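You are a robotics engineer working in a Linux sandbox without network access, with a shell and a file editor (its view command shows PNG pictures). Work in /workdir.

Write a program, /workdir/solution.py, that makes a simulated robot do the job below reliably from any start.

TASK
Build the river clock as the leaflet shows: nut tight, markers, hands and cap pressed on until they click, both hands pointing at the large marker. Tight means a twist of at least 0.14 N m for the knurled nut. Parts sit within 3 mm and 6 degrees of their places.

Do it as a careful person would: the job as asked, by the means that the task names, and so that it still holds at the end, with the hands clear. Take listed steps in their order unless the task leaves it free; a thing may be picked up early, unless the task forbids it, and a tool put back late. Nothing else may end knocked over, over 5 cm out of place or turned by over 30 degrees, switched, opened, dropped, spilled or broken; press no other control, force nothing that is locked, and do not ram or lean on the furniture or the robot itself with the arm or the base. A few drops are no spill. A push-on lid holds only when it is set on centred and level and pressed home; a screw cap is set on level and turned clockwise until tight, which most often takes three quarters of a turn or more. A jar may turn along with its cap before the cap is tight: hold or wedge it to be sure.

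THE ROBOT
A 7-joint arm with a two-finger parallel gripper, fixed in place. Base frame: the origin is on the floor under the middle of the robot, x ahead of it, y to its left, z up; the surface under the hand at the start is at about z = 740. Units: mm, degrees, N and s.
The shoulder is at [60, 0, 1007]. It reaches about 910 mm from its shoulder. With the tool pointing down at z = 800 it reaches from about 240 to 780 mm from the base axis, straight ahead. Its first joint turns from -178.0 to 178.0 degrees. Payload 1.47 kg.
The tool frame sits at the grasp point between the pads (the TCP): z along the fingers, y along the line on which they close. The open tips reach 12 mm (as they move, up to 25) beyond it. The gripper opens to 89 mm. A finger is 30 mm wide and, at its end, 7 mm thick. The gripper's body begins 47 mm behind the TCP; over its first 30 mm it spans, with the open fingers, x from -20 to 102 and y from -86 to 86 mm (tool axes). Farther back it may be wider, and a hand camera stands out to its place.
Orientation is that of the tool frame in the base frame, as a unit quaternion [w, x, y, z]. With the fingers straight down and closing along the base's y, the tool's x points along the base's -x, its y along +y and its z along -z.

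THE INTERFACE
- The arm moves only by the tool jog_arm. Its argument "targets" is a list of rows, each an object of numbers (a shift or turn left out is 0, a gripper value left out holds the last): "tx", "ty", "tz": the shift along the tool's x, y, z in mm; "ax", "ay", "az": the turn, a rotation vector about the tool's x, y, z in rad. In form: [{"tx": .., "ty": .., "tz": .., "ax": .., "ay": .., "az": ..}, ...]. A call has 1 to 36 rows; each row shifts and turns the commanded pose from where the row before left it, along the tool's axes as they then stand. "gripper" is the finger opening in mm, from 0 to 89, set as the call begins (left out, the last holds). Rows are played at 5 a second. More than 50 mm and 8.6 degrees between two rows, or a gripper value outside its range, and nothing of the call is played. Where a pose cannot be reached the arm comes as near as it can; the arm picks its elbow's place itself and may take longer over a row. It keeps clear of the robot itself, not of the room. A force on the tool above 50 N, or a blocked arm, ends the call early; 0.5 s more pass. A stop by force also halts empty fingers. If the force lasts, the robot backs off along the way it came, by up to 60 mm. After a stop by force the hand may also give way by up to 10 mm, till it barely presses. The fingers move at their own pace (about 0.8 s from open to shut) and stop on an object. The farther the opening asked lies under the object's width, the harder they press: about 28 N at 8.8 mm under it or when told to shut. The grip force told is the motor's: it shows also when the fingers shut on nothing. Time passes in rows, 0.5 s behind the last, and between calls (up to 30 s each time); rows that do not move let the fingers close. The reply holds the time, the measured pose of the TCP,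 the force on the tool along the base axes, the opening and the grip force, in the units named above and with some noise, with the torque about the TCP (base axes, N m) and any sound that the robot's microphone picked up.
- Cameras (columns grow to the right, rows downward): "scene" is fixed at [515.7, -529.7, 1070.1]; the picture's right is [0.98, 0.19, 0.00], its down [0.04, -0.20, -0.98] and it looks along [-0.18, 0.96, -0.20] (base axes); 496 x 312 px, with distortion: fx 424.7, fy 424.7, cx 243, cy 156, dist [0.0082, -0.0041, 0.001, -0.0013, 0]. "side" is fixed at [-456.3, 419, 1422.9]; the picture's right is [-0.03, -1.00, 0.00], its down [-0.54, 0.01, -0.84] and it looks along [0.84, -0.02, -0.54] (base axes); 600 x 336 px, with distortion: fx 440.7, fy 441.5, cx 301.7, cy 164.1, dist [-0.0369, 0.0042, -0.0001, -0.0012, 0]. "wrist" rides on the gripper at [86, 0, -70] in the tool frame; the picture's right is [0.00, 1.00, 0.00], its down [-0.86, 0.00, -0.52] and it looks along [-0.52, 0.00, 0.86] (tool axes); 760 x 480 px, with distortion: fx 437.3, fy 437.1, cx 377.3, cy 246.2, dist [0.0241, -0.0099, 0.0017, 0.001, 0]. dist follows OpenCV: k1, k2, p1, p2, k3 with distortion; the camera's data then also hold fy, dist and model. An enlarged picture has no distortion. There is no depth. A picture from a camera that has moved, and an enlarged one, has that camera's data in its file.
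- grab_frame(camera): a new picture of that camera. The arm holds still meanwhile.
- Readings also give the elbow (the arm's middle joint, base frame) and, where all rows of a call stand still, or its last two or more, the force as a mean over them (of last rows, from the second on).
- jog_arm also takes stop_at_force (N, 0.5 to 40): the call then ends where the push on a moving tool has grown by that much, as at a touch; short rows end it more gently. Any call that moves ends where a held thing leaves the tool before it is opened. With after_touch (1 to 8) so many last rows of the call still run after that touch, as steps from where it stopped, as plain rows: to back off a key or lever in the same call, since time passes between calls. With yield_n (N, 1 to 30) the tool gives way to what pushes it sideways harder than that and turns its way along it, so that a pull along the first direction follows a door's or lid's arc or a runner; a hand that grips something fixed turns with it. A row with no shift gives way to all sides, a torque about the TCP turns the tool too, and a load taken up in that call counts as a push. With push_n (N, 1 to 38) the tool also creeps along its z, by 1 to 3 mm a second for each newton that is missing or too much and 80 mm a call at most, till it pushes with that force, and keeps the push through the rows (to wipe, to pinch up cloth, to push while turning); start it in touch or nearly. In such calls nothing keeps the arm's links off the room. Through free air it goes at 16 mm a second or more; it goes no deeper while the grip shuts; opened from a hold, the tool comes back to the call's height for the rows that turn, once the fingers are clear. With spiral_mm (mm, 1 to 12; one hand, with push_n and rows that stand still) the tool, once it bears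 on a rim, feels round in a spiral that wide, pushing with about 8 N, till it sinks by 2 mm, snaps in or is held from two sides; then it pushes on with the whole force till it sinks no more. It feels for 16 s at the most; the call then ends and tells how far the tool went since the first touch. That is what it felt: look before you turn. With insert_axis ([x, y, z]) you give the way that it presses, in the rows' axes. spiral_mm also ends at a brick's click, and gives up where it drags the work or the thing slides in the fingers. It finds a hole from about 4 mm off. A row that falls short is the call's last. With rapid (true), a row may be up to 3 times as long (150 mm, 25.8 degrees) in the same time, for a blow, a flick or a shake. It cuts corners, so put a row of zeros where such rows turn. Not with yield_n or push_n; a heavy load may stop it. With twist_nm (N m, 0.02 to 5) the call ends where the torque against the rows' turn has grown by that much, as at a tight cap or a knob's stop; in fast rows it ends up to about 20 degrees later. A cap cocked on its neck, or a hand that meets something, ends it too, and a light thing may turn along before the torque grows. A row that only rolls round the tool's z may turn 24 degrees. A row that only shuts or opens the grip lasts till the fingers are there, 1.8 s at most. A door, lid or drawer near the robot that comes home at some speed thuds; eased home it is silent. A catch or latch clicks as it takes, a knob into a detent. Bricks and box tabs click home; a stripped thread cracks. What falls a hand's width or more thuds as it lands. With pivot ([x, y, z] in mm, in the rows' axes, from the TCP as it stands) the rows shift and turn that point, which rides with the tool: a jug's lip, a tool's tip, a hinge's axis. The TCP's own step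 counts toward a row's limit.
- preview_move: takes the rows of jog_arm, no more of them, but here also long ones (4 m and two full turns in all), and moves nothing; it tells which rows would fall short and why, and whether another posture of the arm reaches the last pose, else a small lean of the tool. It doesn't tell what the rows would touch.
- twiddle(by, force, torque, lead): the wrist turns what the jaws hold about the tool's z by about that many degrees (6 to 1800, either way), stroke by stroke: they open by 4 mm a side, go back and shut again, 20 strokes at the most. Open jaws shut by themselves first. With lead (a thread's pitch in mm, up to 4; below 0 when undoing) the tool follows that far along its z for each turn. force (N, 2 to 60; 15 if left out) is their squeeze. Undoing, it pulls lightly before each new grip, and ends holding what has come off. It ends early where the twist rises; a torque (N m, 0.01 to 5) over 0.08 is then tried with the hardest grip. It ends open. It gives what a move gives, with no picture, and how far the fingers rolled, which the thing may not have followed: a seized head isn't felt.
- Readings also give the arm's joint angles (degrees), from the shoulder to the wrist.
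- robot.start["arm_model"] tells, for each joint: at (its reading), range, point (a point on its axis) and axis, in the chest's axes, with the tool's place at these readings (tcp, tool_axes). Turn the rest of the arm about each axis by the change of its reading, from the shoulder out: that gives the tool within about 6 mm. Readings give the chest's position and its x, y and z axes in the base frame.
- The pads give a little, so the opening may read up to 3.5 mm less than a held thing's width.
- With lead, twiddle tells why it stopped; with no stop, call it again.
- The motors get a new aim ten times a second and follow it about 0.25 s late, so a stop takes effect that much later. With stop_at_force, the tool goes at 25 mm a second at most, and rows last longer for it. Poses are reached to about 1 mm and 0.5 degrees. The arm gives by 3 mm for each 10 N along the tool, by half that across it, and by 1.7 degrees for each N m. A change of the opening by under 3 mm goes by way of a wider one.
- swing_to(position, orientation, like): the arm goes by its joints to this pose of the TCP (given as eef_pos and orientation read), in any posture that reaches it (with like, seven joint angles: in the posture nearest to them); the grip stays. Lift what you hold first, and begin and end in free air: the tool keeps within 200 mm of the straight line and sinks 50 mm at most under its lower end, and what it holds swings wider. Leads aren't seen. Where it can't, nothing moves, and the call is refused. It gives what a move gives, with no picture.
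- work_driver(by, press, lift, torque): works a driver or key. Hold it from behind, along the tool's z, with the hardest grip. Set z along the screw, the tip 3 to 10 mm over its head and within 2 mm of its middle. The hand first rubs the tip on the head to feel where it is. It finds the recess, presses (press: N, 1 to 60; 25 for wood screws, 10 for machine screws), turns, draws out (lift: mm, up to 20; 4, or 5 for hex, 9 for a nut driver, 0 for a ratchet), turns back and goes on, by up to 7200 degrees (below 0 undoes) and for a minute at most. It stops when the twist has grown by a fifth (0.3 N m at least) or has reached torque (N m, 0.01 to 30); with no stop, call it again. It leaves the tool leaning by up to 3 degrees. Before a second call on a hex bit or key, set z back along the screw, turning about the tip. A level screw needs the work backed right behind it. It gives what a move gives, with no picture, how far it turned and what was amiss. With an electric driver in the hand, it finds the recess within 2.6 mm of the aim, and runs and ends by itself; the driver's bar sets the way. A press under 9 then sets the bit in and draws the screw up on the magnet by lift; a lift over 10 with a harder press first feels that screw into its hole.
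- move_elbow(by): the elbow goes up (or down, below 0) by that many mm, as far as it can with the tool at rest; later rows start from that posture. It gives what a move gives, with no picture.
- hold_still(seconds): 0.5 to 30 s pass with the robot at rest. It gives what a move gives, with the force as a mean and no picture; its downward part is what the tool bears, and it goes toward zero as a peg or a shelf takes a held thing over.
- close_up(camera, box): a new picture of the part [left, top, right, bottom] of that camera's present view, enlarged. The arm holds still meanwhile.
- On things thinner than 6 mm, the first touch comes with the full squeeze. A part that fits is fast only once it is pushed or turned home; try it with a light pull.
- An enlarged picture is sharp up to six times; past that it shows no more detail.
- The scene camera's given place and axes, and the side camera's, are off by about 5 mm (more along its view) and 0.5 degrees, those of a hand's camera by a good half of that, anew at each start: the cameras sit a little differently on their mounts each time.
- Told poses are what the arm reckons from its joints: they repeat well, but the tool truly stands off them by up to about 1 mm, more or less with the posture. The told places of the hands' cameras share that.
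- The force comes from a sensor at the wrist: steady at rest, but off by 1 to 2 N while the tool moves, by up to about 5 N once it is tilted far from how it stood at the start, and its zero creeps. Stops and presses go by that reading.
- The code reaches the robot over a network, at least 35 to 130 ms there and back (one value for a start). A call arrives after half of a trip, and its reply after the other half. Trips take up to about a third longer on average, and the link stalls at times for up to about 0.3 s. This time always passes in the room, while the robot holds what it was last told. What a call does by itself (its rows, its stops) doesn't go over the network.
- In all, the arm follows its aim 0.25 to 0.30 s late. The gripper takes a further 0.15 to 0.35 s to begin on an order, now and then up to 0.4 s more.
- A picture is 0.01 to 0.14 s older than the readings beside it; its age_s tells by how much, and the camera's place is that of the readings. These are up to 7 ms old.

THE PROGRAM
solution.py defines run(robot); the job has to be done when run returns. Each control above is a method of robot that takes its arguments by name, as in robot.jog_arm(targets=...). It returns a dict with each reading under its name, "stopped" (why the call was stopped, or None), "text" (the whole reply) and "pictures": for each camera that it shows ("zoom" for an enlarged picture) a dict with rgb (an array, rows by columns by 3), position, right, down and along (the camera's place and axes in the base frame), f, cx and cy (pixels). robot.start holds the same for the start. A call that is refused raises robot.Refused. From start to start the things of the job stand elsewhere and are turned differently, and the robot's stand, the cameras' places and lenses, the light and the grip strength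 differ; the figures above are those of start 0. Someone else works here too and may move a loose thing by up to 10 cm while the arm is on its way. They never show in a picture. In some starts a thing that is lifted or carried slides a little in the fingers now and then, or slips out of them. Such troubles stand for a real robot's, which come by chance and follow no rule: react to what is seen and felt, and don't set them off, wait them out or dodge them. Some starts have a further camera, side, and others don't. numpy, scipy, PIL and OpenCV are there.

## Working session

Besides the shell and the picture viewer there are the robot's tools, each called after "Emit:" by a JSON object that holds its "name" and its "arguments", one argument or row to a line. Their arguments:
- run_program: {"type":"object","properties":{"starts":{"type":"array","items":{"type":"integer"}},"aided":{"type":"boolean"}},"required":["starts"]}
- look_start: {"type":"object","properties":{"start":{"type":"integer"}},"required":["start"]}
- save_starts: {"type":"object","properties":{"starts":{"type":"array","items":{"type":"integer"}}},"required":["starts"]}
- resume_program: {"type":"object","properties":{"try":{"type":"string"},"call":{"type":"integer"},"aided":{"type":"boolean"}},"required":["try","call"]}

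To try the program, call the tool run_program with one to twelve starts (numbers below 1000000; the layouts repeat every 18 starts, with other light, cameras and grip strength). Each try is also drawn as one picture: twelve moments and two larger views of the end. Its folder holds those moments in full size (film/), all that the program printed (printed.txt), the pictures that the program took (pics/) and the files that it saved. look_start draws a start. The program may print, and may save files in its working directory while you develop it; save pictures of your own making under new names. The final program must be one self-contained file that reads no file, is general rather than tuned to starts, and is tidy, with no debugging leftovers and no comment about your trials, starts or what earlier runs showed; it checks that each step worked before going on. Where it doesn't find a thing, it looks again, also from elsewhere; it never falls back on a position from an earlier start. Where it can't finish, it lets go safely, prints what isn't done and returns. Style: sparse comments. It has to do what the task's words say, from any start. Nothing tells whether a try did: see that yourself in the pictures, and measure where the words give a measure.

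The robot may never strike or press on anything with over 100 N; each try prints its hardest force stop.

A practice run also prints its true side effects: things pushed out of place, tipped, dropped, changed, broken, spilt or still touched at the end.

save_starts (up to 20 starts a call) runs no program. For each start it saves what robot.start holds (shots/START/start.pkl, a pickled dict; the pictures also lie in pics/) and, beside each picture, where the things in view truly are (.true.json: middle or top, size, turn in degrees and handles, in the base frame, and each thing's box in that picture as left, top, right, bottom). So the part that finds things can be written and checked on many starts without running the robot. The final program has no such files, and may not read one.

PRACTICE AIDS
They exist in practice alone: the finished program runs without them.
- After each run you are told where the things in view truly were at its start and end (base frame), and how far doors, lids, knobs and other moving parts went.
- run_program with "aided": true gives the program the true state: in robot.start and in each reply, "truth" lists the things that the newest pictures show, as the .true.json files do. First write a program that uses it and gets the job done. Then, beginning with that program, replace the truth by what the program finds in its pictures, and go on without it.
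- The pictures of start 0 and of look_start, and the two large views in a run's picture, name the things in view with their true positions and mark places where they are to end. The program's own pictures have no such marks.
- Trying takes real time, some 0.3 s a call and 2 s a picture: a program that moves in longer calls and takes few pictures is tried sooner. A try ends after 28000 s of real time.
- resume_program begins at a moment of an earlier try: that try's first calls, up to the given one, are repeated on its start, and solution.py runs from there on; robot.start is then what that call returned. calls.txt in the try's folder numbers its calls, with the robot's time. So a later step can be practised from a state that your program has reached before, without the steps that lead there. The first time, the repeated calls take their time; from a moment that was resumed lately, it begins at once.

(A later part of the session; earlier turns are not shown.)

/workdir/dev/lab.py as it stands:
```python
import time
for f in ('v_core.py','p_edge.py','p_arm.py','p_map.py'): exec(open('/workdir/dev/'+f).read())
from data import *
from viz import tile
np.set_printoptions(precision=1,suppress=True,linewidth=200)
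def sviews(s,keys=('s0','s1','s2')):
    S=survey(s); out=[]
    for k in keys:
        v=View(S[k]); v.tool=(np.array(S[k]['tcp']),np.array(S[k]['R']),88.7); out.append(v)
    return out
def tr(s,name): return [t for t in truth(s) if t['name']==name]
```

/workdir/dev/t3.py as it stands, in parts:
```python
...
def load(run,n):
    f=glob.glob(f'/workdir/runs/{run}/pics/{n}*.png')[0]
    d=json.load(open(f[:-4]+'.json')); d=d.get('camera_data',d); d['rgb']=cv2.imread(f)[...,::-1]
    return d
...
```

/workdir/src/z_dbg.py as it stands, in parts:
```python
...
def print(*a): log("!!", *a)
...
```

```bash
cd /workdir/src; cat f_bench.py; cat ds.py; cat lab.py
```

```text
Grasp = namedtuple('Grasp', 'pos yaw lean width opening squeeze', defaults=[0])


def find_dot(view, point):
    """Pixel of the white dot within a few mm of the point, or None."""
    offsets = grid((0, 0), 5, .25, 0)
    radius = apart(offsets, 0)
    for attempt in range(3):
        pixels = view.project(point + offsets)
        if not view.inside(pixels).all():
            return None
        patch = view.sample(pixels, view.rgb).min(2)
        if attempt == 0:
            point = point + offsets[np.unravel_index(cv2.GaussianBlur(patch, (0, 0), 6).argmax(), patch.shape)]
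            continue
        high, low = np.median(patch[radius < 1.3]), np.median(patch[(radius > 3.7) & (radius < 5)])
        if high < 1.2 * low + 2:
            return None
        weight = ramp((patch - low) / (high - low), .3, .7) * (radius < 4)
        point = point + (weight[..., None] * offsets).sum((0, 1)) / weight.sum()
    return view.project(point) if 14 < weight.sum() / 16 < 27 else None


class Bench:
    """What stands where, and how the arm gets about among it."""

    def __init__(self, robot):
        self.arm = Arm(robot)
        self.things = []
        self.held = None
        self.colour = None
        self.free = np.zeros((0, 3))
        self.surveys = 0
        self.blanks = []

    def one(self, kind):
        return next((t for t in self.things if t.kind == kind), None)

    def loose(self):
        return [t for t in self.things if t.kind in SHAPES and not t.fitted]

    def hull(self, width):
        points = tool_points(width)
        if self.held is None:
            return points
        shape = SHAPES[self.held.kind]
        load = np.vstack([shell(*[(-shape.width / 2, shape.width / 2)] * 2, (0, shape.height), 10), *(lump[::3] for lump in shape.lumps)])
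        if self.held.kind in HANDS:
            load = np.vstack([load, line((0, 0, 0), (55, 0, 0), 8)[:, :3]])
        return np.vstack([points, self.held.pos + load @ self.held.axes.T])

    def clearance(self, pos, axes, width, skip=(), floor=0.):
        """Level distance from the gripper to the things that it reaches down to; it may just touch the floor."""
        points = pos + tool_points(width) @ axes.T
        points[np.abs(points[:, 2] - floor - .5) < 2.5, 2] = floor + 3
        distance, depth = gaps([t for t in self.things if t not in skip], points)
        return np.where(depth > -1.5, distance, 99).min()

    def floor(self, points):
        supports = [t for t in self.things if t.kind in ('jig', 'block', 'face')]
        flat = np.reshape(points, (-1, 3))
        distance, depth = gaps(supports, flat)
        return np.where(distance < 0, depth + flat[:, 2:], TABLE).max(1).reshape(np.shape(points)[:-1])

    def go(self, pos, axes, width=None, margin=11., skip=None):
        """Travel as low as the things on the way allow, turning the way that the wrist can."""
        arm, (start, turn) = self.arm, self.arm.aim
        (yaw, lean), (yaw_end, lean_end) = yaw_and_lean(turn), yaw_and_lean(axes)
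        azimuth, azimuth_end = arm.kin.azimuth(start), arm.kin.azimuth(pos)
        spin = azimuth_end - azimuth + wrap(yaw_end - azimuth_end) - wrap(yaw - azimuth)
        rows = max(1, math.ceil(apart(pos, start) / (20 if self.held else 40)), math.ceil(math.hypot(spin, lean_end - lean) / 8.4))
        poses = [(start + (pos - start) * s, upright(yaw + spin * s, lean + (lean_end - lean) * s))
                 for s in np.linspace(0, 1, 3 * rows + 1)]
        hull, lows = self.hull(max(arm.width, width or 0)), []
        for p, r in poses:
            points = p + hull @ r.T
            distance, depth = gaps([t for t in self.things if t is not skip or apart(p, pos) > 12], points)
            lows.append(p[2] + max(np.where(distance < margin, depth, -999).max(), TABLE - points[:, 2].min()) + margin)
        lows = ndimage.maximum_filter1d(np.array(lows), 7)
        lows = np.minimum(np.maximum.accumulate(lows), np.maximum.accumulate(lows[::-1])[::-1])
        route = [(at_height(p, max(min(start[2], pos[2]) if self.held else p[2], low)), r) for (p, r), low in zip(poses, lows)][::3]
        route = route[:1] * (2 if route[0][0][2] > start[2] + 2 else 0) + route[1:]
        if route[-1][0][2] > pos[2] + 2:
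            route.append(route[-1])
        options = {} if width is None else {'gripper': float(width)}
        if not arm.jog(route + [(pos, axes)], step=25 if self.held else 45, rest=1, **options):
            raise Trouble(f'the arm stopped on its way: {arm.reply["stopped"] or "out of reach"}')
        arm.true_up()

    def swing_is_clear(self, joints, pos, axes, width):
        goal = self.arm.kin.posture(pos, axes)
        if goal is None:
            return False
        for s in np.linspace(0, 1, 25):
            p, r, _, _ = self.arm.kin.forward(joints + (goal - joints) * s)
            points = p + self.hull(width) @ r.T
            if points[:, 2].min() < TABLE + 90 or any(touches(t, points, 35) for t in self.things):
                return False
        return True

    def change_posture(self, pos, axes, width=None):
        """Swing to a pose with the wrist set another way, high up and away from the leaflet."""
        arm, jig = self.arm, self.one('jig')
        start, turn = arm.aim
        for height, back in ((930, 0), (960, 50), (1000, 100), (1060, 60), (1100, 130), (1150, 0)):
            before, after = (at_height(p - back * jig.axes[:, 1], max(p[2], height)) for p in (start, pos))
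            joints = arm.kin.solve(before, turn, arm.joints)
            if (joints is not None and self.swing_is_clear(joints, after, axes, arm.width)
                    and arm.kin.margin([(after, axes), (pos, axes)]) > 5):
                options = {} if width is None else {'gripper': float(width)}
                if arm.move(before, **options) and arm.swing(after, axes) and arm.move(pos, axes, rest=1):
                    arm.true_up()
                    return True
        return False

    def go_to_look(self, pos, axes, width):
        """Near its shoulder the arm may drift into a mirrored posture, in which its readings are off; that is undone."""
        self.go(pos, axes, width)
        if abs(self.arm.joints[2]) > 70:
            self.change_posture(pos, axes)

    def viewpoint(self, target, yaw, lean, distance):
        """Pose that has the target in the middle of the picture, or as nearly as the arm reaches."""
        axes, (place, turn) = upright(yaw, lean), self.arm.lens_place
        pos = target - axes @ (place + distance * turn[:, 2])
        for _ in range(20):
            if self.arm.kin.reaches(pos, axes):
                break
            pos = pos - 15 * heading(self.arm.kin.azimuth(pos))
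        return pos, axes

    def overhead(self, target, yaw):
        return self.viewpoint(at_height(target, TABLE), yaw, 31, 500)

    def find_jig(self):
        arm = self.arm
        azimuth = arm.kin.azimuth(arm.pos)
        arm.move(at_height(arm.pos, 1130), gripper=89.)
        for turn in (15, 45, 75, -15, -45, 105, -75, 135, -105):
            centre = arm.kin.shoulder + 500 * heading(azimuth + turn)
            if abs(azimuth + turn) < 140 and arm.swing(*self.overhead(centre, azimuth + turn)):
                view = arm.look()
                score, pos, yaw = Survey([view]).find(PATTERNS['jig'], at_height(centre, 756), 400, 6.)
                if score > .7:
                    self.colour = bench_colour(view)
                    self.things.append(Thing('jig', at_height(pos, TABLE + 12), rot_z(yaw)))
                    return
        raise Trouble('the jig is not in sight')

    def survey(self):
        """Look over the whole bench, each time from other places."""
        jig, views = self.one('jig'), []
        x, y = ((0, 0), (70, -70), (-70, 70))[self.surveys % 3]
        self.surveys += 1
        for along in (370, 120, -140):
            self.go_to_look(*self.overhead(jig.spot(along + x, y), jig.yaw + 90), 89)
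            views.append(self.arm.look())
        self.map_fixtures(Survey(views))
        if not self.arm.mount.any() and self.one('face'):
            self.calibrate()
            for view in views:
                view.correct(self.arm.mount)
            self.map_fixtures(Survey(views), ('jig', 'leaflet', 'block'))
        self.map_parts(Survey(views))

    def map_fixtures(self, survey, kinds=('jig', 'leaflet', 'face', 'block')):
        # kind: height of what is seen, height of the foot, grid step, least score
        searches = {'jig': (16, 12, 6, .7), 'leaflet': (0, 0, 6, .72), 'face': (38, 24, 6, .55), 'block': (17, 0, 6, .4)}
        for kind in kinds:
            known, (seen, foot, step, least) = self.one(kind), searches[kind]
            if known and known.fitted:
                continue
            centre = at_height(self.one('jig').spot(0 if kind == 'jig' else 70, 0), TABLE + seen)
            score, pos, yaw = survey.find(PATTERNS[kind], centre, {'jig': 30, 'leaflet': 330}.get(kind, 520), step)
            if known and kind == 'face':
                yaw = known.yaw + wrap(yaw - known.yaw, 180)
            if score > least:
                self.things = [t for t in self.things if t is not known] + [Thing(kind, at_height(pos, TABLE + foot), rot_z(yaw))]

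    def map_parts(self, survey):
        before = self.loose()
        self.things = [t for t in self.things if t not in before]
        jig = self.one('jig')
        points = grid(jig.spot(70, 0), 520, 2., TABLE)
        points[..., 2] = self.floor(points) + 8
        bare = ndimage.maximum_filter(points[..., 2], 9) < TABLE + 9
        top = survey.bench_top(points)
        screws_and_posts = [jig.spot(*spot) for a, b in CORNERS for spot in ((88 * a, 2.5 + 85.5 * b), (50 * a, 50 * b))]
        allowed = ndimage.maximum_filter(top, 11) & np.all([apart(points, spot) > 9 for spot in screws_and_posts], 0)

        def metal(t):
            return np.maximum(shiny(t), pale(t) * bare)

        def exclude(thing, margin):
            allowed[gaps([thing], points.reshape(-1, 3))[0].min(1).reshape(allowed.shape) < margin] = False

        def add(kind, place, yaw=0.):
            self.things.append(Thing(kind, at_height(place, self.floor(place)), rot_z(yaw)))
            exclude(self.things[-1], 9 if kind == 'movement' else 5)

        for thing in self.things:
            if thing.kind == 'leaflet':
                x, y, _ = np.moveaxis((points - thing.pos) @ thing.axes, 2, 0)
                allowed &= (y < -8) | (np.abs(x) > 222 + y / 4)
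            elif thing.kind in ('face', 'rest') and not thing.fitted:
                exclude(thing, 9)
            elif thing.kind == 'movement':
                allowed &= apart(points, thing.pos) > 20
            elif thing.kind in SHAPES:
                exclude(thing, 4)
        for blank in self.blanks:
            allowed &= apart(points, blank) > 8
        inland = allowed & ndimage.minimum_filter(top, 15)
        for _, place in [] if self.one('movement') else survey.peaks(PATTERNS['dark'], points, inland, .55, 20, 1):
            score, square, yaw = survey.find(PATTERNS['movement'], place + 10 * UP, 24, 4.)
            add('movement', square if score > .6 else place, yaw)
        nut = Pattern(20, 1, [(metal, band(6.5, 10.5), 1), (metal, band(0, 3), -.5), (metal, band(15, 19), -1)])
        stud = Pattern(20, 1, [(metal, band(0, 5.5), 1), (metal, band(11, 15), -1), (wooden, band(13, 19), .3)])
        raised = points[..., 2] - 8 - TABLE
        for kind, pattern, where, least in (('washer', PATTERNS['washer'], True, .7), ('washer', PATTERNS['washer'], raised == 17, .25),
                                            ('washer', PATTERNS['washer'], True, .45), ('nut', nut, True, .42)):
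            for _, place in [] if self.one(kind) else survey.peaks(pattern, points, allowed & where, least, 20, 1):
                add(kind, place)
        hubs = survey.peaks(PATTERNS['hub'], points, allowed & (np.abs(raised - 14) > 6), .25, 14, 7)
        matches = [(*survey.find(PATTERNS[kind], hub - 4 * UP, 2, 2.), kind) for _, hub in hubs for kind in HANDS if not self.one(kind)]
        for score, place, yaw, kind in sorted(matches, key=lambda m: -m[0]):
            if score > .45 and not self.one(kind) and all(gaps([t], place[None])[0].min() > 4 for t in self.things if t.kind in HANDS):
                add(kind, place, yaw)
        washer = self.one('washer')
        if washer and not washer.fitted and washer.pos[2] == TABLE + 17:
            washer.pos = survey.near(PATTERNS['washer'], at_height(washer.pos, TABLE + 28), 6, 1., [0])[1] - 2 * UP
        wanted = 5 - sum(t.kind in STUDS for t in self.things)
        for rank, (score, place) in enumerate(survey.peaks(stud, points, allowed, .45, 13, wanted + 2)):
            same = [t for t in before if t.kind in STUDS and apart(t.middle, place) < 5]
            if rank < wanted or score > .75:
                self.things += same[:1] or [Thing('stud', at_height(place, self.floor(place)))]
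        coarse = points[::4, ::4]
        self.free = coarse[ndimage.uniform_filter(survey.shares([bench], coarse)[0], 11) > .9] - 8 * UP

    def sight_dots(self, view, face):
        """The face's dots that the picture shows, as places on the face and pixels."""
        _, top, yaw = Survey([view], self.colour).near(PATTERNS['dots'], face.spot(0, 0, 14), 14, 1., face.yaw + np.arange(-12, 12.1, 1.5))
        pixels = [find_dot(view, top + dot @ rot_z(yaw).T) for dot in DOTS]
        seen = [k for k, p in enumerate(pixels) if p is not None]
        if len(seen) < 4:
            return []
        face.pos, face.axes = top - 14 * UP, rot_z(yaw)
        return [(view, DOTS[seen], np.array([pixels[k] for k in seen]))]

    def fit_dots(self, face, sights, free_mount=False):
        """Fit the face's pose, and the camera's mount if it is free, to sighted dots; False if they don't agree."""
        top, scale = face.spot(0, 0, 14), free_mount * np.array([8, 8, 8, .8, .8, .8])

        def misfit(x):
            for view, _, _ in sights:
                view.correct(self.arm.mount + scale * x[4:])
            return np.concatenate([(view.project(top + x[:3] + dots @ rot_z(face.yaw + x[3]).T) - pixels).ravel()
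                                   for view, dots, pixels in sights] + [x[2:3] * (1 if free_mount else .3), x[4:]])

        fit = least_squares(misfit, np.zeros(10), loss='soft_l1', f_scale=.3)
        if not sights or np.percentile(np.abs(fit.fun[:-7]), 80) > .7:
            return False
        face.pos, face.axes = face.pos + fit.x[:3], rot_z(face.yaw + fit.x[3])
        self.arm.mount = self.arm.mount + scale * fit.x[4:]
        return True

    def calibrate(self):
        """Find how the hand camera sits from views of the face's dots, and which side of the face is the flat."""
        face, sights = self.one('face'), []
        azimuth = self.arm.kin.azimuth(face.pos)
        for turn, aside in ((125, 0), (0, -75), (0, 75), (-125, 0), (-60, 0), (60, 0)):
            target = face.spot(0, 0, 14) + aside * heading(azimuth - 90) - abs(aside) / 3 * heading(azimuth)
            self.go_to_look(*self.viewpoint(target, azimuth + turn, 0, 230), 89)
            sights += self.sight_dots(self.arm.look(), face)
            if len(sights) >= 4 and self.fit_dots(face, sights, free_mount=True):
                survey = Survey([s[0] for s in sights], self.colour)
                scores = [survey.near(PATTERNS['twelve'], face.spot(0, 0, 14), 1, 1., [face.yaw + turn])[0] for turn in (0, 180)]
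                face.axes = rot_z(face.yaw + 180 * np.argmax(scores))
                return
        raise Trouble('the dots on the face cannot be made out')

    def plan_grasp(self, thing, yaws=None, tips=None, leans=(0, 12, 22, 32, 42), offsets=(0, -7, 7), corner=-12.5, whole=None):
        """The reachable grasp with the most room round the fingers, upright where that is possible."""
        shape, kin = SHAPES[thing.kind], self.arm.kin
        azimuth, current = kin.azimuth(thing.pos), yaw_and_lean(self.arm.aim[1])[0]
        yaws = azimuth + np.arange(-135, 136, 7.5) if yaws is None else [y for y in yaws if abs(wrap(y - azimuth)) < 150]
        low, tips = thing.middle[2] - (shape.width if thing.lies else shape.height) / 2, shape.tips if tips is None else tips
        floor = self.floor(thing.middle)
        for lean in leans:
            options = []
            for yaw, offset in product(yaws, offsets if lean == 0 or thing.kind in ('movement', 'bush') else [corner]):
                axes = upright(yaw, lean)
                width = shape.height if thing.lies and abs(axes[:, 1] @ thing.axes[:, 2]) > .7 else shape.width
                height = max(tips, min(tips, 2) + (15 + offset) * math.sin(math.radians(lean))) + .7
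                pos = at_height(thing.middle, low + height) - axes @ [offset, 0, tip_reach(width)]
                for gap in (13, 7):
                    room = self.clearance(pos, axes, width + gap, [thing, whole], floor)
                    cost = abs(wrap(yaw - azimuth)) / 120 + abs(wrap(yaw - current)) / 240 + abs(offset) / 4 + (gap < 10)
                    if room > -1:
                        options.append((min(room, 4.5) - cost, Grasp(pos, yaw, lean, width, width + gap)))
                    if room > 4.5:
                        break
            for _, grasp in sorted(options, key=lambda o: -o[0])[:12]:
                axes = upright(grasp.yaw, lean)
                if kin.reaches(grasp.pos, axes) and kin.reaches(grasp.pos + 55 * UP, axes):
                    return grasp
        return None

    def has_in_view(self, pos, axes, target):
        place, turn = self.arm.lens_place
        right, down, along = ((target - pos) @ axes - place) @ turn
        return abs(right) < .5 * along and -.3 * along < down < .1 * along

    def close_ups(self, target, yaw, lean, distance, half, width):
        """Enlarged pictures of the target from two sides, the last with the camera toward yaw if there is room."""
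        current, azimuth = yaw_and_lean(self.arm.aim[1])[0], self.arm.kin.azimuth(target)
        side = math.copysign(1, wrap(current - azimuth) - wrap(yaw - azimuth))
        poses = []
        for turn in np.array([0, 70, -70, 40, -40, 100, -100]) * side:
            leans = [0, lean / 2, lean] if poses else [lean]
            options = ((tilt, self.viewpoint(target, yaw + turn, tilt, distance + more)) for tilt in leans for more in (0, 40, 90))
            if len(poses) < 2 and abs(wrap(yaw - azimuth) + turn) < 155:
                poses += islice((pose for tilt, pose in options
                                 if self.clearance(*pose, width) > 8 and (tilt == lean or self.has_in_view(*pose, target))), 1)
        if not poses:
            raise Trouble('there is no room for a close look')
        views = []
        for pose in poses[::-1]:
            self.go_to_look(*pose, width)
            views.append(self.arm.close_up(target, half))
        return views
from lab import *
NAMES={'clock movement':'movement','knurled nut':'nut','center cap':'cap','small hour marker':'small marker','large hour marker':'large marker','washer':'washer','hour hand':'hour hand','minute hand':'minute hand'}
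def aimed(V):
    A=np.zeros((3,3));b=np.zeros(3)
    for v in V:
        d=unit(v.axes@np.array([(v.size[0]/2-v.c[0])/v.f[0],(v.size[1]/2-v.c[1])/v.f[1],1])); M=np.eye(3)-np.outer(d,d); A+=M; b+=M@v.pos
    return np.linalg.solve(A,b)
if __name__=='__main__':
    out=[]; seen={}
    for d in sorted(glob.glob('/workdir/runs/0[45]*')):
        r=os.path.basename(d)
        if r[:3]<'042' or r[:3]>'054' or not os.path.exists(d+'/keep.pkl'): continue
        for i,k in enumerate(index(r)):
            if not k['name'].startswith('locate') or not k['truth']: continue
            kind=k['name'][7:]; g=Thing(kind,*k['guess'])
            T=[t for t in k['truth'] if t['name'] in NAMES and apart(np.array(t['centre']),g.middle)<30]
            odd=any(t['tilt']>3 or t['foot_top_z'][0]>742 for t in T) or not T or len(T)>1
            key=(r,kind,tuple((g.middle[:2]/6).round())); seen[key]=seen.get(key,0)+1
            if seen[key]<=(3 if odd and T else 1): out.append((r,i,kind,odd,bool(T)))
    pickle.dump(out,open('/workdir/dev/ds.pkl','wb'))
    import collections; print(collections.Counter(o[2:] for o in out))
import time, pickle, glob, sys
for f in ('a_core','b_edge','c_map','d_parts','e_arm','f_bench','g_face','h_hand','h_job'):
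    if glob.glob('/workdir/src/%s.py'%f): exec(compile(open('/workdir/src/%s.py'%f).read(),f,'exec'))
sys.path.append('/workdir/dev')
from data import survey as old_survey, truth as old_truth
from viz import tile
np.set_printoptions(precision=1,suppress=True,linewidth=200)
def sviews(s,keys=('s0','s1','s2')):
    S=old_survey(s)
    return [View(S[k],(np.array(S[k]['tcp']),np.array(S[k]['R']),88.7),np.zeros(6)) for k in keys]
def start(s): return pickle.load(open(f'/workdir/shots/{s}/start.pkl','rb'))
def foot(t):
    p=np.array(t['centre'],float); p[2]=t['foot_top_z'][0]
    return p-{'hour hand':15,'minute hand':22,'clock face':5.5}.get(t['name'],0)*heading(t['yaw']+90)
def rundir(r):
    g=sorted(glob.glob('/workdir/runs/*' if r is None else '/workdir/runs/%s'%r)); return g[-1]
def kept(r=None):
    f=open(rundir(r)+'/keep.pkl','rb'); out=[]
    while True:
        try: k=pickle.load(f)
        except Exception: return out
        out.append(k)
def views_of(k): return [View(v['pic'],v['tool'],k['mount'] if v['tool'] is not None else np.zeros(6)) for v in k['views']]
def small(rgb,w,text='',gamma=.7):
    im=(255*(np.asarray(rgb)[...,::-1]/255.)**gamma).astype(np.uint8)
    im=cv2.resize(im,(w,int(w*im.shape[0]/im.shape[1])),interpolation=cv2.INTER_AREA); cv2.putText(im,text,(4,14),0,.5,(0,255,255),1); return im
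def drawn(v,edges,colour=(0,255,0)):
    im=v.rgb.astype(np.uint8).copy()
    for u in v.project(edges[:,:3]): cv2.circle(im,(int(u[0]*8),int(u[1]*8)),12,colour,-1,cv2.LINE_AA,3)
    return im
def bench_of(k,s=0):
    b=(Job if 'Job' in globals() else Bench).__new__(Job if 'Job' in globals() else Bench); b.things=[]; b.colour=k['colour']; b.held=None; b.surveys=1
    for kind,p,a,f in k['things']: t=Thing(kind,p,a); t.fitted=f; b.things.append(t)
    return b
import json
def pic_view(run,n,width=6,mount=np.zeros(6)):
    f=sorted(glob.glob(rundir(run)+'/pics/%s*.png'%n))[-1]; p=json.load(open(f[:-4]+'.json')); p['rgb']=cv2.imread(f)[...,::-1]
    v=View(p,None,mount); axes=v.told[1]@np.array([[0,1,0],[-.856,0,-.517],[-.517,0,.856]])
    v.tool=(v.told[0]-axes@[86,0,-70],axes,width); return v
import types
def fake(k, s):
    b=bench_of(k); st=start(100+(s-100)%18); b.arm=types.SimpleNamespace(kin=Kinematics(st), aim=(np.array([450,200,900.]),upright(30)), pos=np.array([450,200,900.]), mount=k['mount'], width=40); b.blanks=[]; b.keep_out=np.zeros((0,3)); return b
import os
def index(r):
    d=rundir(r); p=d+'/keep.idx'
    if not os.path.exists(p):
        f=open(d+'/keep.pkl','rb'); out=[]
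        while True:
            at=f.tell()
            try: k=pickle.load(f)
            except Exception: break
            out.append(dict(at=at,name=k['name'],things=k['things'],truth=k['truth'],guess=k.get('guess')))
        pickle.dump(out,open(p,'wb'))
    return pickle.load(open(p,'rb'))
def case(r,i):
    f=open(rundir(r)+'/keep.pkl','rb'); f.seek(index(r)[i]['at']); return pickle.load(f)
def crop(v,P,half=110,w=380,text=''):
    u=v.project(np.array(P,float)); h=half*v.scale(np.array(P,float))
    M=np.array([[w/(2*h),0,w/2-u[0]*w/(2*h)],[0,w/(2*h),w/2-u[1]*w/(2*h)]])
    return small(cv2.warpAffine(v.rgb,M,(w,w),flags=cv2.INTER_CUBIC).clip(0,255),w,text)
def save(ims,cols,name='m1'): cv2.imwrite('/workdir/%s.png'%name,tile(ims,cols))
```

```bash
cd /workdir/src; cat t24.py; cat z_dbg.py; cat z_drop.py; cat z_wash.py | head -80; python3 -c "
import pickle,collections
o=pickle.load(open('/workdir/dev/ds.pkl','rb')); print(len(o)); print(sorted(collections.Counter(x[2:] for x in o).items()))"; df -h /workdir | tail -1
```

```text
from t22 import *
import builtins
tilt=lambda th: math.degrees(math.acos(np.clip(th.axes[2,2],-1,1)))
_refine=refine; LOG=[]
def refine(views,thing,at_rest):
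    r=_refine(views,thing,at_rest); LOG.append((thing,r,at_rest)); return r
identify.__globals__['refine']=refine
seen=set()
for run in sys.argv[2:]:
    for i,k in enumerate(kept(run)):
        if not k['name'].startswith('locate'): continue
        kind=k['name'][7:]; kinds=STUDS if kind in STUDS+('stud',) else (kind,)
        if not any(w in kinds[0] for w in sys.argv[1].split(',')): continue
        V=views_of(k); b=bench_of(k); g=Thing(kind,*k['guess']); p=g.middle; t=true_of(k,kinds,p)
        key=(run,kinds,tuple((p[:2]/5).round()))
        if key in seen: continue
        seen.add(key); g.pos+=[1.5,-1,0]; LOG.clear(); t0=time.time()
        r=b.locate(g,V); e=[x for x in LOG if x[0].pos is g.pos]
        ok=r and bool(t) and g.kind==NAMES[t['name']] and min(abs(tilt(g)-t['tilt']),abs(180-tilt(g)-t['tilt'])+99*(kind not in('nut','washer')))<10 and (t['tilt']>3 or (abs(g.pos[2]-t['foot_top_z'][0])<3.8 and apart(g.pos,foot(t))<3))
        print('ok ' if ok else 'BAD' if t else 'FP ' if r else 'non',run[2:].replace('_start','/'),i,t and (t['name'][:7],t['tilt'],t['foot_top_z'][0]),'|',r and '%s t%.0f z%.1f sh%.2f %s'%(g.kind[:7],tilt(g),g.pos[2],e[0][1],'R'*e[0][2]),'%.0fs'%(time.time()-t0),flush=True)
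import builtins, pickle, sys, time as _time
_log = open('log.txt', 'w')
_STD = ('time','eef_pos','orientation','wrist_force','torque','grip_width','grip_force','joint angles','elbow','chest position','chest axes','mean force',"joints allow a turn about the tool's z of")
np.set_printoptions(precision=2, suppress=True, linewidth=200)
JOINTS = True
def log(*a):
    builtins.print(*a, file=_log); _log.flush()
def _f(v, n=1): return ','.join('%.*f' % (n, x) for x in v)
def short(l):
    return l.replace('the force on the tool changed by as much as was asked', 'TOUCH').replace("; the commanded pose now lies on the row's line, as far along as the tool got", '')
_read = Arm.read; CALLS = [-1]
def _traced(a, r):
    _read(a, r); CALLS[0] += 1
    fr = sys._getframe(1); names = []
    while fr and len(names) < 3 and fr.f_code.co_name not in ('run', '<module>'):
        if fr.f_code.co_name not in ('jog', 'move', 'rise', 'wrapped'): names.append(fr.f_code.co_name)
        fr = fr.f_back
    d = (a.pos - a.aim[0]).round(1) if hasattr(a, 'aim') else ''
    log(' #%d %.0f' % (CALLS[0], r['time']), '<'.join(names[:2]), _f(a.pos), 'y%.1f,%.1f' % tuple(wrap(np.array(yaw_and_lean(a.axes)))), 'd', _f(d), 'F', _f(a.force), 'T', _f(a.torque, 2), 'w', r['grip_width'], round(r['grip_force']),
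        *(['j', _f(r['joint angles'], 0)] if JOINTS else []), *[short(l) for l in r['text'].split('\n') if l.split(':')[0] not in _STD])
Arm.read = _traced
TRUTH = {}
class _Spy:
    def __init__(self, robot): self.r = robot; self.start = robot.start; self.Refused = robot.Refused
    def __getattr__(self, name):
        def call(**k):
            r = getattr(self.r, name)(**k)
            if name == 'preview_move': CALLS[0] += 1; log('preview', r['text'][:600].replace('\n', ' | '), list(r))
            if name in ('grab_frame', 'close_up'): CALLS[0] += 1; TRUTH['last'] = r.get('truth', [])
            return r
        return call
_init = Arm.__init__
Arm.__init__ = lambda self, robot: _init(self, _Spy(robot))
def pack(v):
    return dict(pic=dict(rgb=v.rgb.astype(np.uint8), position=v.told[0], right=v.told[1][:, 0], down=v.told[1][:, 1], along=v.told[1][:, 2], f=v.f[0], fy=v.f[1], cx=v.c[0], cy=v.c[1], dist=v.dist), tool=v.tool)
_kept = open('keep.pkl', 'wb')
def keep(name, bench, views, **more):
    pickle.dump(dict(name=name, views=[pack(v) for v in views], mount=bench.arm.mount, colour=bench.colour, truth=TRUTH.get('last'),
                     things=[(t.kind, t.pos, t.axes, t.fitted) for t in bench.things], **more), _kept); _kept.flush()
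def spy(bench, P, half, cam='scene'):
    robot = bench.arm.robot
    v = View(robot.start['pictures'][cam] if cam in robot.start['pictures'] else robot.grab_frame(camera=cam)['pictures'][cam], None, np.zeros(6))
    u = v.project(np.array(P, float)); h = half * v.scale(np.array(P, float)); w = h * v.size[0] / v.size[1]
    return View(robot.close_up(camera=cam, box=[int(max(0, u[0] - w)), int(max(0, u[1] - h)), int(min(v.size[0], u[0] + w)), int(min(v.size[1], u[1] + h))])['pictures']['zoom'], None, np.zeros(6))
def show_things(b):
    for t in b.things: log('   ', t.kind, _f(t.pos), 'yaw %.1f' % t.yaw, '' if t.standing else 'AXIS ' + _f(t.axes[:, 2], 2), 'fitted' * t.fitted)
def after(cls, name, then):
    f = getattr(cls, name)
    def wrapped(self, *a, **k):
        t = _time.process_time(); r = f(self, *a, **k); then(self, r, _time.process_time() - t, *a, **k); return r
    setattr(cls, name, wrapped)
NAMES = {'face': 'clock face', 'movement': 'clock movement', 'nut': 'knurled nut', 'cap': 'center cap', 'small marker': 'small hour marker', 'large marker': 'large hour marker'}
def true_near(kind, pos):
    T = [t for t in TRUTH.get('last') or [] if t['name'] == NAMES.get(kind, kind)]
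    if not T: return ''
    t = min(T, key=lambda t: np.linalg.norm(np.array(t['centre']) - pos))
    p = np.array(t['centre'], float) - {'hour hand': 15, 'minute hand': 22, 'face': 5.5}.get(kind, 0) * heading(t['yaw'] + 90); p[2] = t['foot_top_z'][0]
    return 'TRUE-est %s yaw %s tilt %s' % (_f(p - pos), t['yaw'], t['tilt'])
def _tilt(axes): return math.degrees(math.acos(min(1, abs(axes[2, 2]))))
after(Bench, 'map_parts', lambda b, r, t, s: (log('parts %.1fs' % t), show_things(b), keep('survey', b, s.views)))
after(Bench, 'fit_dots', lambda b, r, t, f, s, **a: (log('* face', r, _f(f.pos, 2), '%.2f' % f.yaw, [len(x[1]) for x in s], true_near('face', f.pos), *(['mount', _f(b.arm.mount, 3)] if a else []))))
after(Handler, 'locate', lambda b, r, t, th, v: (log('* locate', r, th.kind, _f(th.pos), '%.1f' % th.yaw, 'axis', _f(th.axes[:, 2]), true_near(th.kind, th.pos)), keep('locate ' + th.kind, b, v, guess=(th.pos, th.axes))))
def _hold(b, r, t):
    a, h = b.arm, b.held; pos = a.pos + a.axes @ h.pos
    log('* hold', h.kind, _f(h.pos), 'slide,turn', _f(r), true_near(h.kind, pos))
    keep('hold ' + h.kind, b, LAST[-1:], held=(h.pos, h.axes))
after(Handler, 'sight_hold', _hold)
LAST = []
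def _enl(a, r, t, *k): LAST[:] = [r]
after(Arm, 'enlarge', _enl)
_fit_edges = fit_edges; FITS = []
def fit_edges(*a, **k):
    r = _fit_edges(*a, **k); FITS[:] = FITS[-5:] + [r]; return r
def _sight(b, r, t, pinch):
    a = b.arm; axes = a.axes @ pinch.hold[1].T; p = a.pos - axes @ pinch.hold[0]; p0, a0 = pinch.pose(np.zeros(3), np.eye(3))
    log('* held face', pinch.angle, pinch.side, 'offset', _f((p - a.pos) @ a.axes + p0 @ a0), 'yaw %.1f' % bearing(axes[:, 0]), true_near('face', p), 'shaft', _f(r[0] - b.one('movement').pos), 'ray', _f(r[1]))
after(Job, 'sight_held_face', _sight)
after(Job, 'look_at_shaft', lambda b, r, t, *a: log('* shaft', _f(b.one('movement').pos, 2), '%.2f' % FITS[-1].share, true_near('movement', b.one('movement').pos)))
after(Job, 'is_seated', lambda b, r, t, p: log('* seated', r, p.kind, _f(FITS[-1].pos - p.pos), 'yaw-90 %.1f face %.1f' % (p.yaw - 90, b.one('face').yaw), '%.2f' % FITS[-1].share, true_near(p.kind, p.pos)))
after(Job, 'washer_is_on', lambda b, r, t: log('* washer on', r, '%.2f' % FITS[-1].share))
after(Job, 'nut_height', lambda b, r, t: log('* nut height', r))
after(Job, 'tighten', lambda b, r, t, y: log('* twist %.3f' % r))
after(Handler, 'take', lambda b, r, t, th, g: log('* took', th.kind, _f(g.pos), 'yaw %.0f lean %d w %.0f/%.0f' % g[1:5]))
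after(Job, 'rank_pinches', lambda b, r, t: log('* pinches %.1fs' % t, [(p.angle, p.side) for p, _ in r[:8]]))
after(Handler, 'lower', lambda b, r, t, *a, **k: log('* lowered %.1f' % r, b.arm.sounds))
after(Job, 'prepare', lambda b, r, t: log('* jig', _f(b.one('jig').pos, 2), '%.2f' % b.one('jig').yaw))
def print(*a): log("!!", *a)
_close_ups = Bench.close_ups
def _cu(b, *a):
    v = _close_ups(b, *a); name = sys._getframe(1).f_code.co_name
    if name != 'look_closely': keep(name, b, v)
    return v
Bench.close_ups = _cu
import random
_rng = random.Random(); _done = set(); _STEP = ['']
_jog0 = Arm.jog
def _jog(a, poses, *k, **o):
    fr = sys._getframe(1)
    if fr.f_code.co_name == 'go' and fr.f_back.f_code.co_name == 'lower' and _STEP[0] not in _done and len(poses) > 3 and (DROP is None or _STEP[0] in DROP):
        _done.add(_STEP[0])
        _rng.seed(repr(a.pos.round(0)) + SALT)
        n = _rng.randint(1, len(poses) - 1); rows, aim = a.rows(poses, o.get('step', 45.), 8.5); n = _rng.randint(0, len(rows) - 1)
        if n: a.read(a.robot.jog_arm(targets=rows[:n]))
        a.read(a.robot.jog_arm(targets=rows[n:] + [{'tx': 0.}] * 3, gripper=a.width + 12)); a.aim = a.pos, a.axes
        log('* DROPPED', _STEP[0], n, len(rows)); a.grip(0)
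        raise Trouble('dropped')
    return _jog0(a, poses, *k, **o)
Arm.jog = _jog
_persist = Job.persist
def _p(b, name, step):
    _STEP[0] = name
    try: _persist(b, name, step); log('* STEP OK', name)
    except Trouble as t:
        log('* STEP FAILED', name, t)
        if name in ('movement', 'face'): raise
        b.get_free()
Job.persist = _p
def _truth(b, r, t):
    for x in TRUTH.get('last') or []:
        if x['tilt'] > 3 and x['name'] != 'leaflet': log('* tilted', x['name'], x['centre'], x['tilt'], x['foot_top_z'])
after(Bench, 'survey', _truth)
DROP = None; SALT = 'b'
Job.attempts = 4
import random
def run(robot):
    job = Job(robot); arm = job.arm
    job.find_jig(); job.survey(); job.fetch('washer'); job.set_aside()
    def where():
        t = [t for t in arm.robot.grab_frame(camera='wrist')['truth'] if t['name'] == 'washer']
        return (np.array(t[0]['centre'], float), t[0]['tilt']) if t else (None, 0)
    washer = job.one('washer'); home = washer.pos.copy(); yaw = arm.kin.azimuth(home)
    room = lambda p, y: job.clearance(at_height(p, TABLE) - upright(y, 64) @ [-15, 0, 25], upright(y, 64), 40, [washer])
    yaw = max((yaw + t for t in (60, -60, 75, -75, 45, -45)), key=lambda y: min(room(home, y + e) for e in (-12, 12)))
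    job.go(home + 90 * UP, upright(yaw), width=40); arm.move(home + 60 * UP, upright(yaw, 50), turn=6)
    trials = TRIALS * 2; random.shuffle(trials)
    for lean, shift, preload, goal in trials:
        p, _ = where(); y = yaw + random.uniform(-12, 12)
        if p is None or room(p, y) < 1: log('no room', p); break
        axes = upright(y, lean)
        pos = at_height(p, TABLE) - axes @ [-15, 0, tip_reach(25)] + shift * heading(y)
        arm.move(pos + 10 * UP, axes, gripper=34., rest=2); arm.true_up()
        arm.feel([(pos - 4 * UP, axes)], 2.5, step=2); z0 = arm.pos[2]
        if preload: arm.move(at_height(arm.aim[0], z0 - .33 * preload), rest=2)
        at = (arm.pos - pos) @ heading(y) + shift
        w0 = arm.grip(goal, rest=2); g = arm.reply['grip_force']; z2 = arm.pos[2]
        arm.jog([(arm.aim[0] + d * UP, axes) for d in (10, 20, 45, 25)], step=25, rest=1)
        q, tilt = where(); ok = q is not None and q[2] > 750
        log('*T', lean, shift, preload, goal, 'OK' if ok else '--', '(%.1f,%.1f,%.1f,%.1f,%d)' % (at, w0, z2 - z0, arm.width, tilt))
        if ok:
            pos = pos + at_height(home - p, 0); arm.move(pos + 6 * UP, axes); arm.feel([(pos - 4 * UP, axes)], 2.5, step=2)
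        arm.grip(36); arm.rise(40)
TRIALS = [(l, s, p, g) for l in (45, 63) for s in (1, 2.5, 4) for p, g in ((0, 20), (9, 20), (9, 0))]
638
[(('cap', False, True), 41), (('cap', True, True), 19), (('hour hand', False, True), 51), (('hour hand', True, False), 2), (('hour hand', True, True), 19), (('large marker', False, True), 27), (('large marker', True, True), 45), (('minute hand', False, True), 53), (('minute hand', True, True), 7), (('movement', False, True), 54), (('movement', True, False), 2), (('movement', True, True), 6), (('nut', False, True), 37), (('nut', True, True), 12), (('small marker', False, True), 102), (('small marker', True, True), 65), (('stud', False, True), 1), (('stud', True, False), 32), (('stud', True, True), 10), (('washer', False, True), 2), (('washer', True, False), 5), (('washer', True, True), 46)]
/dev/vda        252G   17G   65G  21% /
```

```bash
cd /workdir/src; cat a_core.py; cat e_arm.py
```

```text
"""Builds the river clock: movement, face, washer, nut, markers, hour hand, minute hand, cap."""
import math
from collections import namedtuple
from functools import partial
from itertools import islice, product

import cv2
import numpy as np
from scipy import ndimage
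from scipy.optimize import least_squares
from scipy.spatial.transform import Rotation

UP = np.array([0., 0., 1.])
TABLE = 740.


class Trouble(Exception):
    pass


def rot(axis, deg):
    return Rotation.from_rotvec(np.asarray(axis, float) * math.radians(deg)).as_matrix()


def rot_z(deg):
    return rot(UP, deg)


def heading(deg):
    return np.array([math.cos(math.radians(deg)), math.sin(math.radians(deg)), 0.])


def bearing(v):
    return math.degrees(math.atan2(v[1], v[0]))


def wrap(deg, period=360.):
    return (deg + period / 2) % period - period / 2


def unit(v):
    return v / np.linalg.norm(v, axis=-1, keepdims=True)


def apart(a, b):
    return np.linalg.norm((a - b)[..., :2], axis=-1)


def at_height(point, z):
    return np.array([point[0], point[1], z], float)


def ramp(values, low, high):
    return np.clip((values - low) / (high - low), 0, 1)


class View:
    """A picture with its camera; mount is the correction of the camera's place (mm) and turn (degrees)."""

    def __init__(self, pic, tool, mount):
        self.rgb = np.ascontiguousarray(pic['rgb'], np.float32)
        self.tone = cv2.GaussianBlur(np.log(self.rgb + 20), (0, 0), .8)
        self.told = (np.array(pic['position'], float),
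                     Rotation.from_matrix(np.array([pic['right'], pic['down'], pic['along']], float).T).as_matrix())
        self.f = np.array([pic['f'], pic.get('fy', pic['f'])], float)
        self.c = np.array([pic['cx'], pic['cy']], float)
        self.dist = np.array(pic.get('dist', [0] * 5), float)
        self.size = np.array(self.rgb.shape[1::-1])
        self.tool = tool
        self.correct(mount)

    def correct(self, mount):
        pos, axes = self.told
        self.pos = pos + axes @ mount[:3]
        self.axes = axes @ rot(mount[3:], 1)

    def project(self, points):
        q = (np.asarray(points) - self.pos) @ self.axes
        depth = np.maximum(q[..., 2], 1.)
        x, y = np.clip(q[..., 0] / depth, -1.6, 1.6), np.clip(q[..., 1] / depth, -1.6, 1.6)
        k1, k2, p1, p2, k3 = self.dist
        r2 = x * x + y * y
        gain = 1 + r2 * (k1 + r2 * (k2 + r2 * k3))
        return self.c + self.f * np.stack([x * gain + 2 * p1 * x * y + p2 * (r2 + 2 * x * x),
                                           y * gain + 2 * p2 * x * y + p1 * (r2 + 2 * y * y)], -1)

    def scale(self, point):
        return self.f[0] / max((point - self.pos) @ self.axes[:, 2], 1.)

    def inside(self, pixels, margin=0.):
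        return np.all((pixels >= margin) & (pixels <= self.size - 1 - margin), axis=-1)

    def sample(self, pixels, image):
        pixels = np.asarray(pixels, np.float32)
        return cv2.remap(image, pixels[..., 0], pixels[..., 1], cv2.INTER_LINEAR, borderMode=cv2.BORDER_REPLICATE)


def upright(yaw, lean=0.):
    """Tool pointing down with its camera toward yaw; lean swings the fingers toward that side."""
    return rot_z(yaw) @ np.diag([1., -1., -1.]) @ rot([0, 1, 0], lean)


def yaw_and_lean(axes):
    yaw = bearing(axes[:, 1]) + 90
    return yaw, math.degrees(math.atan2(axes[:, 2] @ heading(yaw), -axes[2, 2]))


def sideways(yaw, dip, side):
    """Tool pointing along yaw, dipped, closing up and down; camera on its left (side 1) or right."""
    z = heading(yaw) * math.cos(math.radians(dip)) - UP * math.sin(math.radians(dip))
    x = side * heading(yaw + 90)
    return np.array([x, np.cross(z, x), z]).T


class Kinematics:
    def __init__(self, start):
        model = start['arm_model']
        chest, origin = np.array(start['chest axes'], float).T, np.array(start['chest position'], float)
        self.zero, self.limits = np.array(model['at'], float), np.array(model['range'], float)
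        self.points = np.array(model['point']) @ chest.T + origin
        self.axes = unit(np.array(model['axis']) @ chest.T)
        self.tcp = chest @ model['tcp'] + origin
        self.tool = Rotation.from_matrix(chest @ np.array(model['tool_axes']).T).as_matrix()
        self.cross = [np.cross(np.eye(3), a) for a in self.axes]
        self.shoulder = self.points[1]

    def forward(self, joints):
        turn, shift, points, axes = np.eye(3), np.zeros(3), np.zeros((7, 3)), np.zeros((7, 3))
        for i, a in enumerate(np.radians(joints - self.zero)):
            points[i], axes[i], k = turn @ self.points[i] + shift, turn @ self.axes[i], self.cross[i]
            turn = turn @ (np.eye(3) + math.sin(a) * k + (1 - math.cos(a)) * k @ k)
            shift = points[i] - turn @ self.points[i]
        return turn @ self.tcp + shift, turn @ self.tool, points, axes

    def solve(self, pos, axes, seed):
        """Joint angles near the seed with the elbow up, or None."""
        joints = np.array(seed, float)
        for step in range(45):
            p, r, points, directions = self.forward(joints)
            error = np.r_[(pos - p) / 300, Rotation.from_matrix(axes @ r.T).as_rotvec()]
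            if step > 8 and np.abs(error).max() < 1e-3:
                return joints
            jac = np.vstack([np.cross(directions, p - points).T / 300, directions.T])
            inverse = jac.T @ np.linalg.inv(jac @ jac.T + 1e-4 * np.eye(6))
            change = inverse @ error
            if step < 12:
                change -= (np.eye(7) - inverse @ jac)[2] * math.radians(joints[2]) * .7
            change *= min(1., .4 / max(np.abs(change).max(), 1e-9))
            joints = np.clip(joints + np.degrees(change), self.limits[:, 0] + 6, self.limits[:, 1] - 6)
        return None

    def azimuth(self, pos):
        return bearing(pos - self.shoulder)

    def posture(self, pos, axes):
        azimuth = self.azimuth(pos - 200 * axes[:, 2])
        if abs(axes[2, 1]) < .5:
            return self.solve(pos, axes, [azimuth, 10, 0, 100, 0, 60, wrap(azimuth - yaw_and_lean(axes)[0])])
        across = wrap(bearing(axes[:, 2]) - azimuth)
        side = np.sign(np.cross(axes[:, 2], axes[:, 0])[2])
        return self.solve(pos, axes, [azimuth, 30, 0, 130, math.copysign(180 - abs(across), across), 75, 80 * side])

    def margin(self, poses):
        """How far the joints stay from their limits and from a stretched elbow along a path."""
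        joints, least = self.posture(*poses[0]), 99
        for pose in poses[1:]:
            before, joints = joints, None if joints is None else self.solve(*pose, joints)
            if joints is None or np.abs(joints - before).max() > 45:
                return -1
            least = min(least, *(joints - self.limits[:, 0]), *(self.limits[:, 1] - joints), joints[3] - 30)
        return least

    def reaches(self, pos, axes):
        return self.posture(pos + 20 * heading(self.azimuth(pos)), axes) is not None


class Arm:
    def __init__(self, robot):
        self.robot, self.kin = robot, Kinematics(robot.start)
        self.mount = np.zeros(6)
        self.sounds = ''
        self.read(robot.start)
        self.aim = self.pos, self.axes
        self.zero()
        self.lens = self.look()
        self.lens_place = (self.lens.pos - self.pos) @ self.axes, self.axes.T @ self.lens.axes

    def read(self, reply):
        w, x, y, z = reply['orientation']
        self.pos, self.axes = np.array(reply['eef_pos'], float), Rotation.from_quat([x, y, z, w]).as_matrix()
        self.force = np.array(reply.get('mean force', reply['wrist_force']), float)
        self.torque = np.array(reply['torque'], float)
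        self.width, self.joints = reply['grip_width'], np.array(reply['joint angles'], float)
        self.sounds += str(reply.get('heard') or '')
        self.reply = reply

    def zero(self):
        """Count forces and sounds from now."""
        self.unloaded, self.sounds = (self.force, self.torque), ''

    @property
    def push(self):
        return self.force[2] - self.unloaded[0][2]

    @property
    def twist(self):
        return self.torque[2] - self.unloaded[1][2]

    def snapped(self):
        return self.sounds.rfind('snap') > self.sounds.rfind('pop')

    def rows(self, poses, step, turn):
        rows, (p, r) = [], self.aim
        for pos, axes in poses:
            spin = Rotation.from_matrix(r.T @ axes).as_rotvec()
            n = max(1, math.ceil(max(np.linalg.norm(pos - p) / step, np.degrees(np.linalg.norm(spin)) / turn)))
            for _ in range(n):
                rows.append(dict(zip(('tx', 'ty', 'tz', 'ax', 'ay', 'az'), map(float, np.r_[(pos - p) @ r, spin] / n))))
                r = r @ Rotation.from_rotvec(spin / n).as_matrix()
            p = pos
        return rows, (np.array(p, float), r)

    def jog(self, poses, step=45., turn=8.5, rest=0, **options):
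        """Straight lines through the poses; False if the arm stopped or fell short."""
        rows, self.aim = self.rows(poses, step, turn)
        rows += [{'tx': 0.}] * rest
        for first in range(0, len(rows), 36):
            self.read(self.robot.jog_arm(targets=rows[first:first + 36], **options))
            if self.reply['stopped'] or 'out of reach' in self.reply['text']:
                self.aim = self.pos, self.axes
                return False
        return True

    def feel(self, poses, force, step=4., **options):
        """Go down through the poses until something lasting is in the way; gives how far short the tool stays."""
        self.zero()
        end = poses[-1][0][2]
        for _ in range(3):
            before = self.pos[2]
            ahead = [pose for pose in poses[:-1] if pose[0][2] < before] + poses[-1:]
            if (self.jog(ahead, step, stop_at_force=force, **options) or 'force' not in str(self.reply['stopped'])
                    or self.push > 1.5 or before - self.pos[2] < 1 or self.pos[2] < end + 3.5):
                break
        return self.pos[2] - end

    def can_follow(self, poses):
        reply = self.robot.preview_move(targets=self.rows(poses, 500, 90)[0])
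        return 'every row is in reach' in reply['text']

    def roll(self, angle, lead=0., turn=24., **options):
        """Turn about the fingers, anticlockwise from above, following a thread of that pitch."""
        pos, axes = self.aim
        angles = np.linspace(0, angle, 1 + math.ceil(abs(angle) / 23.5))[1:]
        return self.jog([(pos - axes[:, 2] * lead * a / 360, axes @ rot_z(-a)) for a in angles], turn=turn, **options)

    def true_up(self):
        """In free air: let the reckoned aim follow the readings, as the robot's own aim drifts from it."""
        pos, axes = self.aim
        drift = Rotation.from_matrix(self.axes @ axes.T).as_rotvec(degrees=True)
        self.aim = pos + .7 * (self.pos - pos), rot(drift, .4) @ axes

    def move(self, pos, axes=None, **options):
        return self.jog([(np.array(pos, float), self.aim[1] if axes is None else axes)], **options)

    def rise(self, height, **options):
        return self.move(self.aim[0] + height * UP, **options)

    def grip(self, width, rest=1):
        self.jog([], rest=rest, gripper=float(np.clip(width, 0, 89)))
        return self.width

    def swing(self, pos, axes):
        joints = self.kin.posture(pos, axes)
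        if joints is None:
            return False
        x, y, z, w = Rotation.from_matrix(axes).as_quat()
        try:
            self.read(self.robot.swing_to(position=[float(v) for v in pos], orientation=[float(v) for v in (w, x, y, z)],
                                          like=[float(v) for v in joints]))
        except self.robot.Refused:
            return False
        self.aim = self.pos, self.axes
        return not self.reply['stopped']

    def look(self):
        return View(self.robot.grab_frame(camera='wrist')['pictures']['wrist'], (self.pos, self.axes, self.width), self.mount)

    def close_up(self, point, half):
        """Enlarged picture that holds a ball of that radius round the point."""
        lens = self.lens
        lens.told = self.pos + self.axes @ self.lens_place[0], self.axes @ self.lens_place[1]
        lens.correct(self.mount)
        span = np.minimum(np.array([lens.size[0] / lens.size[1], 1.]) * half * lens.scale(point), lens.size / 2)
        centre = np.clip(lens.project(point), span, lens.size - span)
        return self.enlarge(centre, span)

    def enlarge(self, centre, span):
        reply = self.robot.close_up(camera='wrist', box=[int(round(v)) for v in np.r_[centre - span, centre + span]])
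        return View(reply['pictures']['zoom'], (self.pos, self.axes, self.width), self.mount)
```

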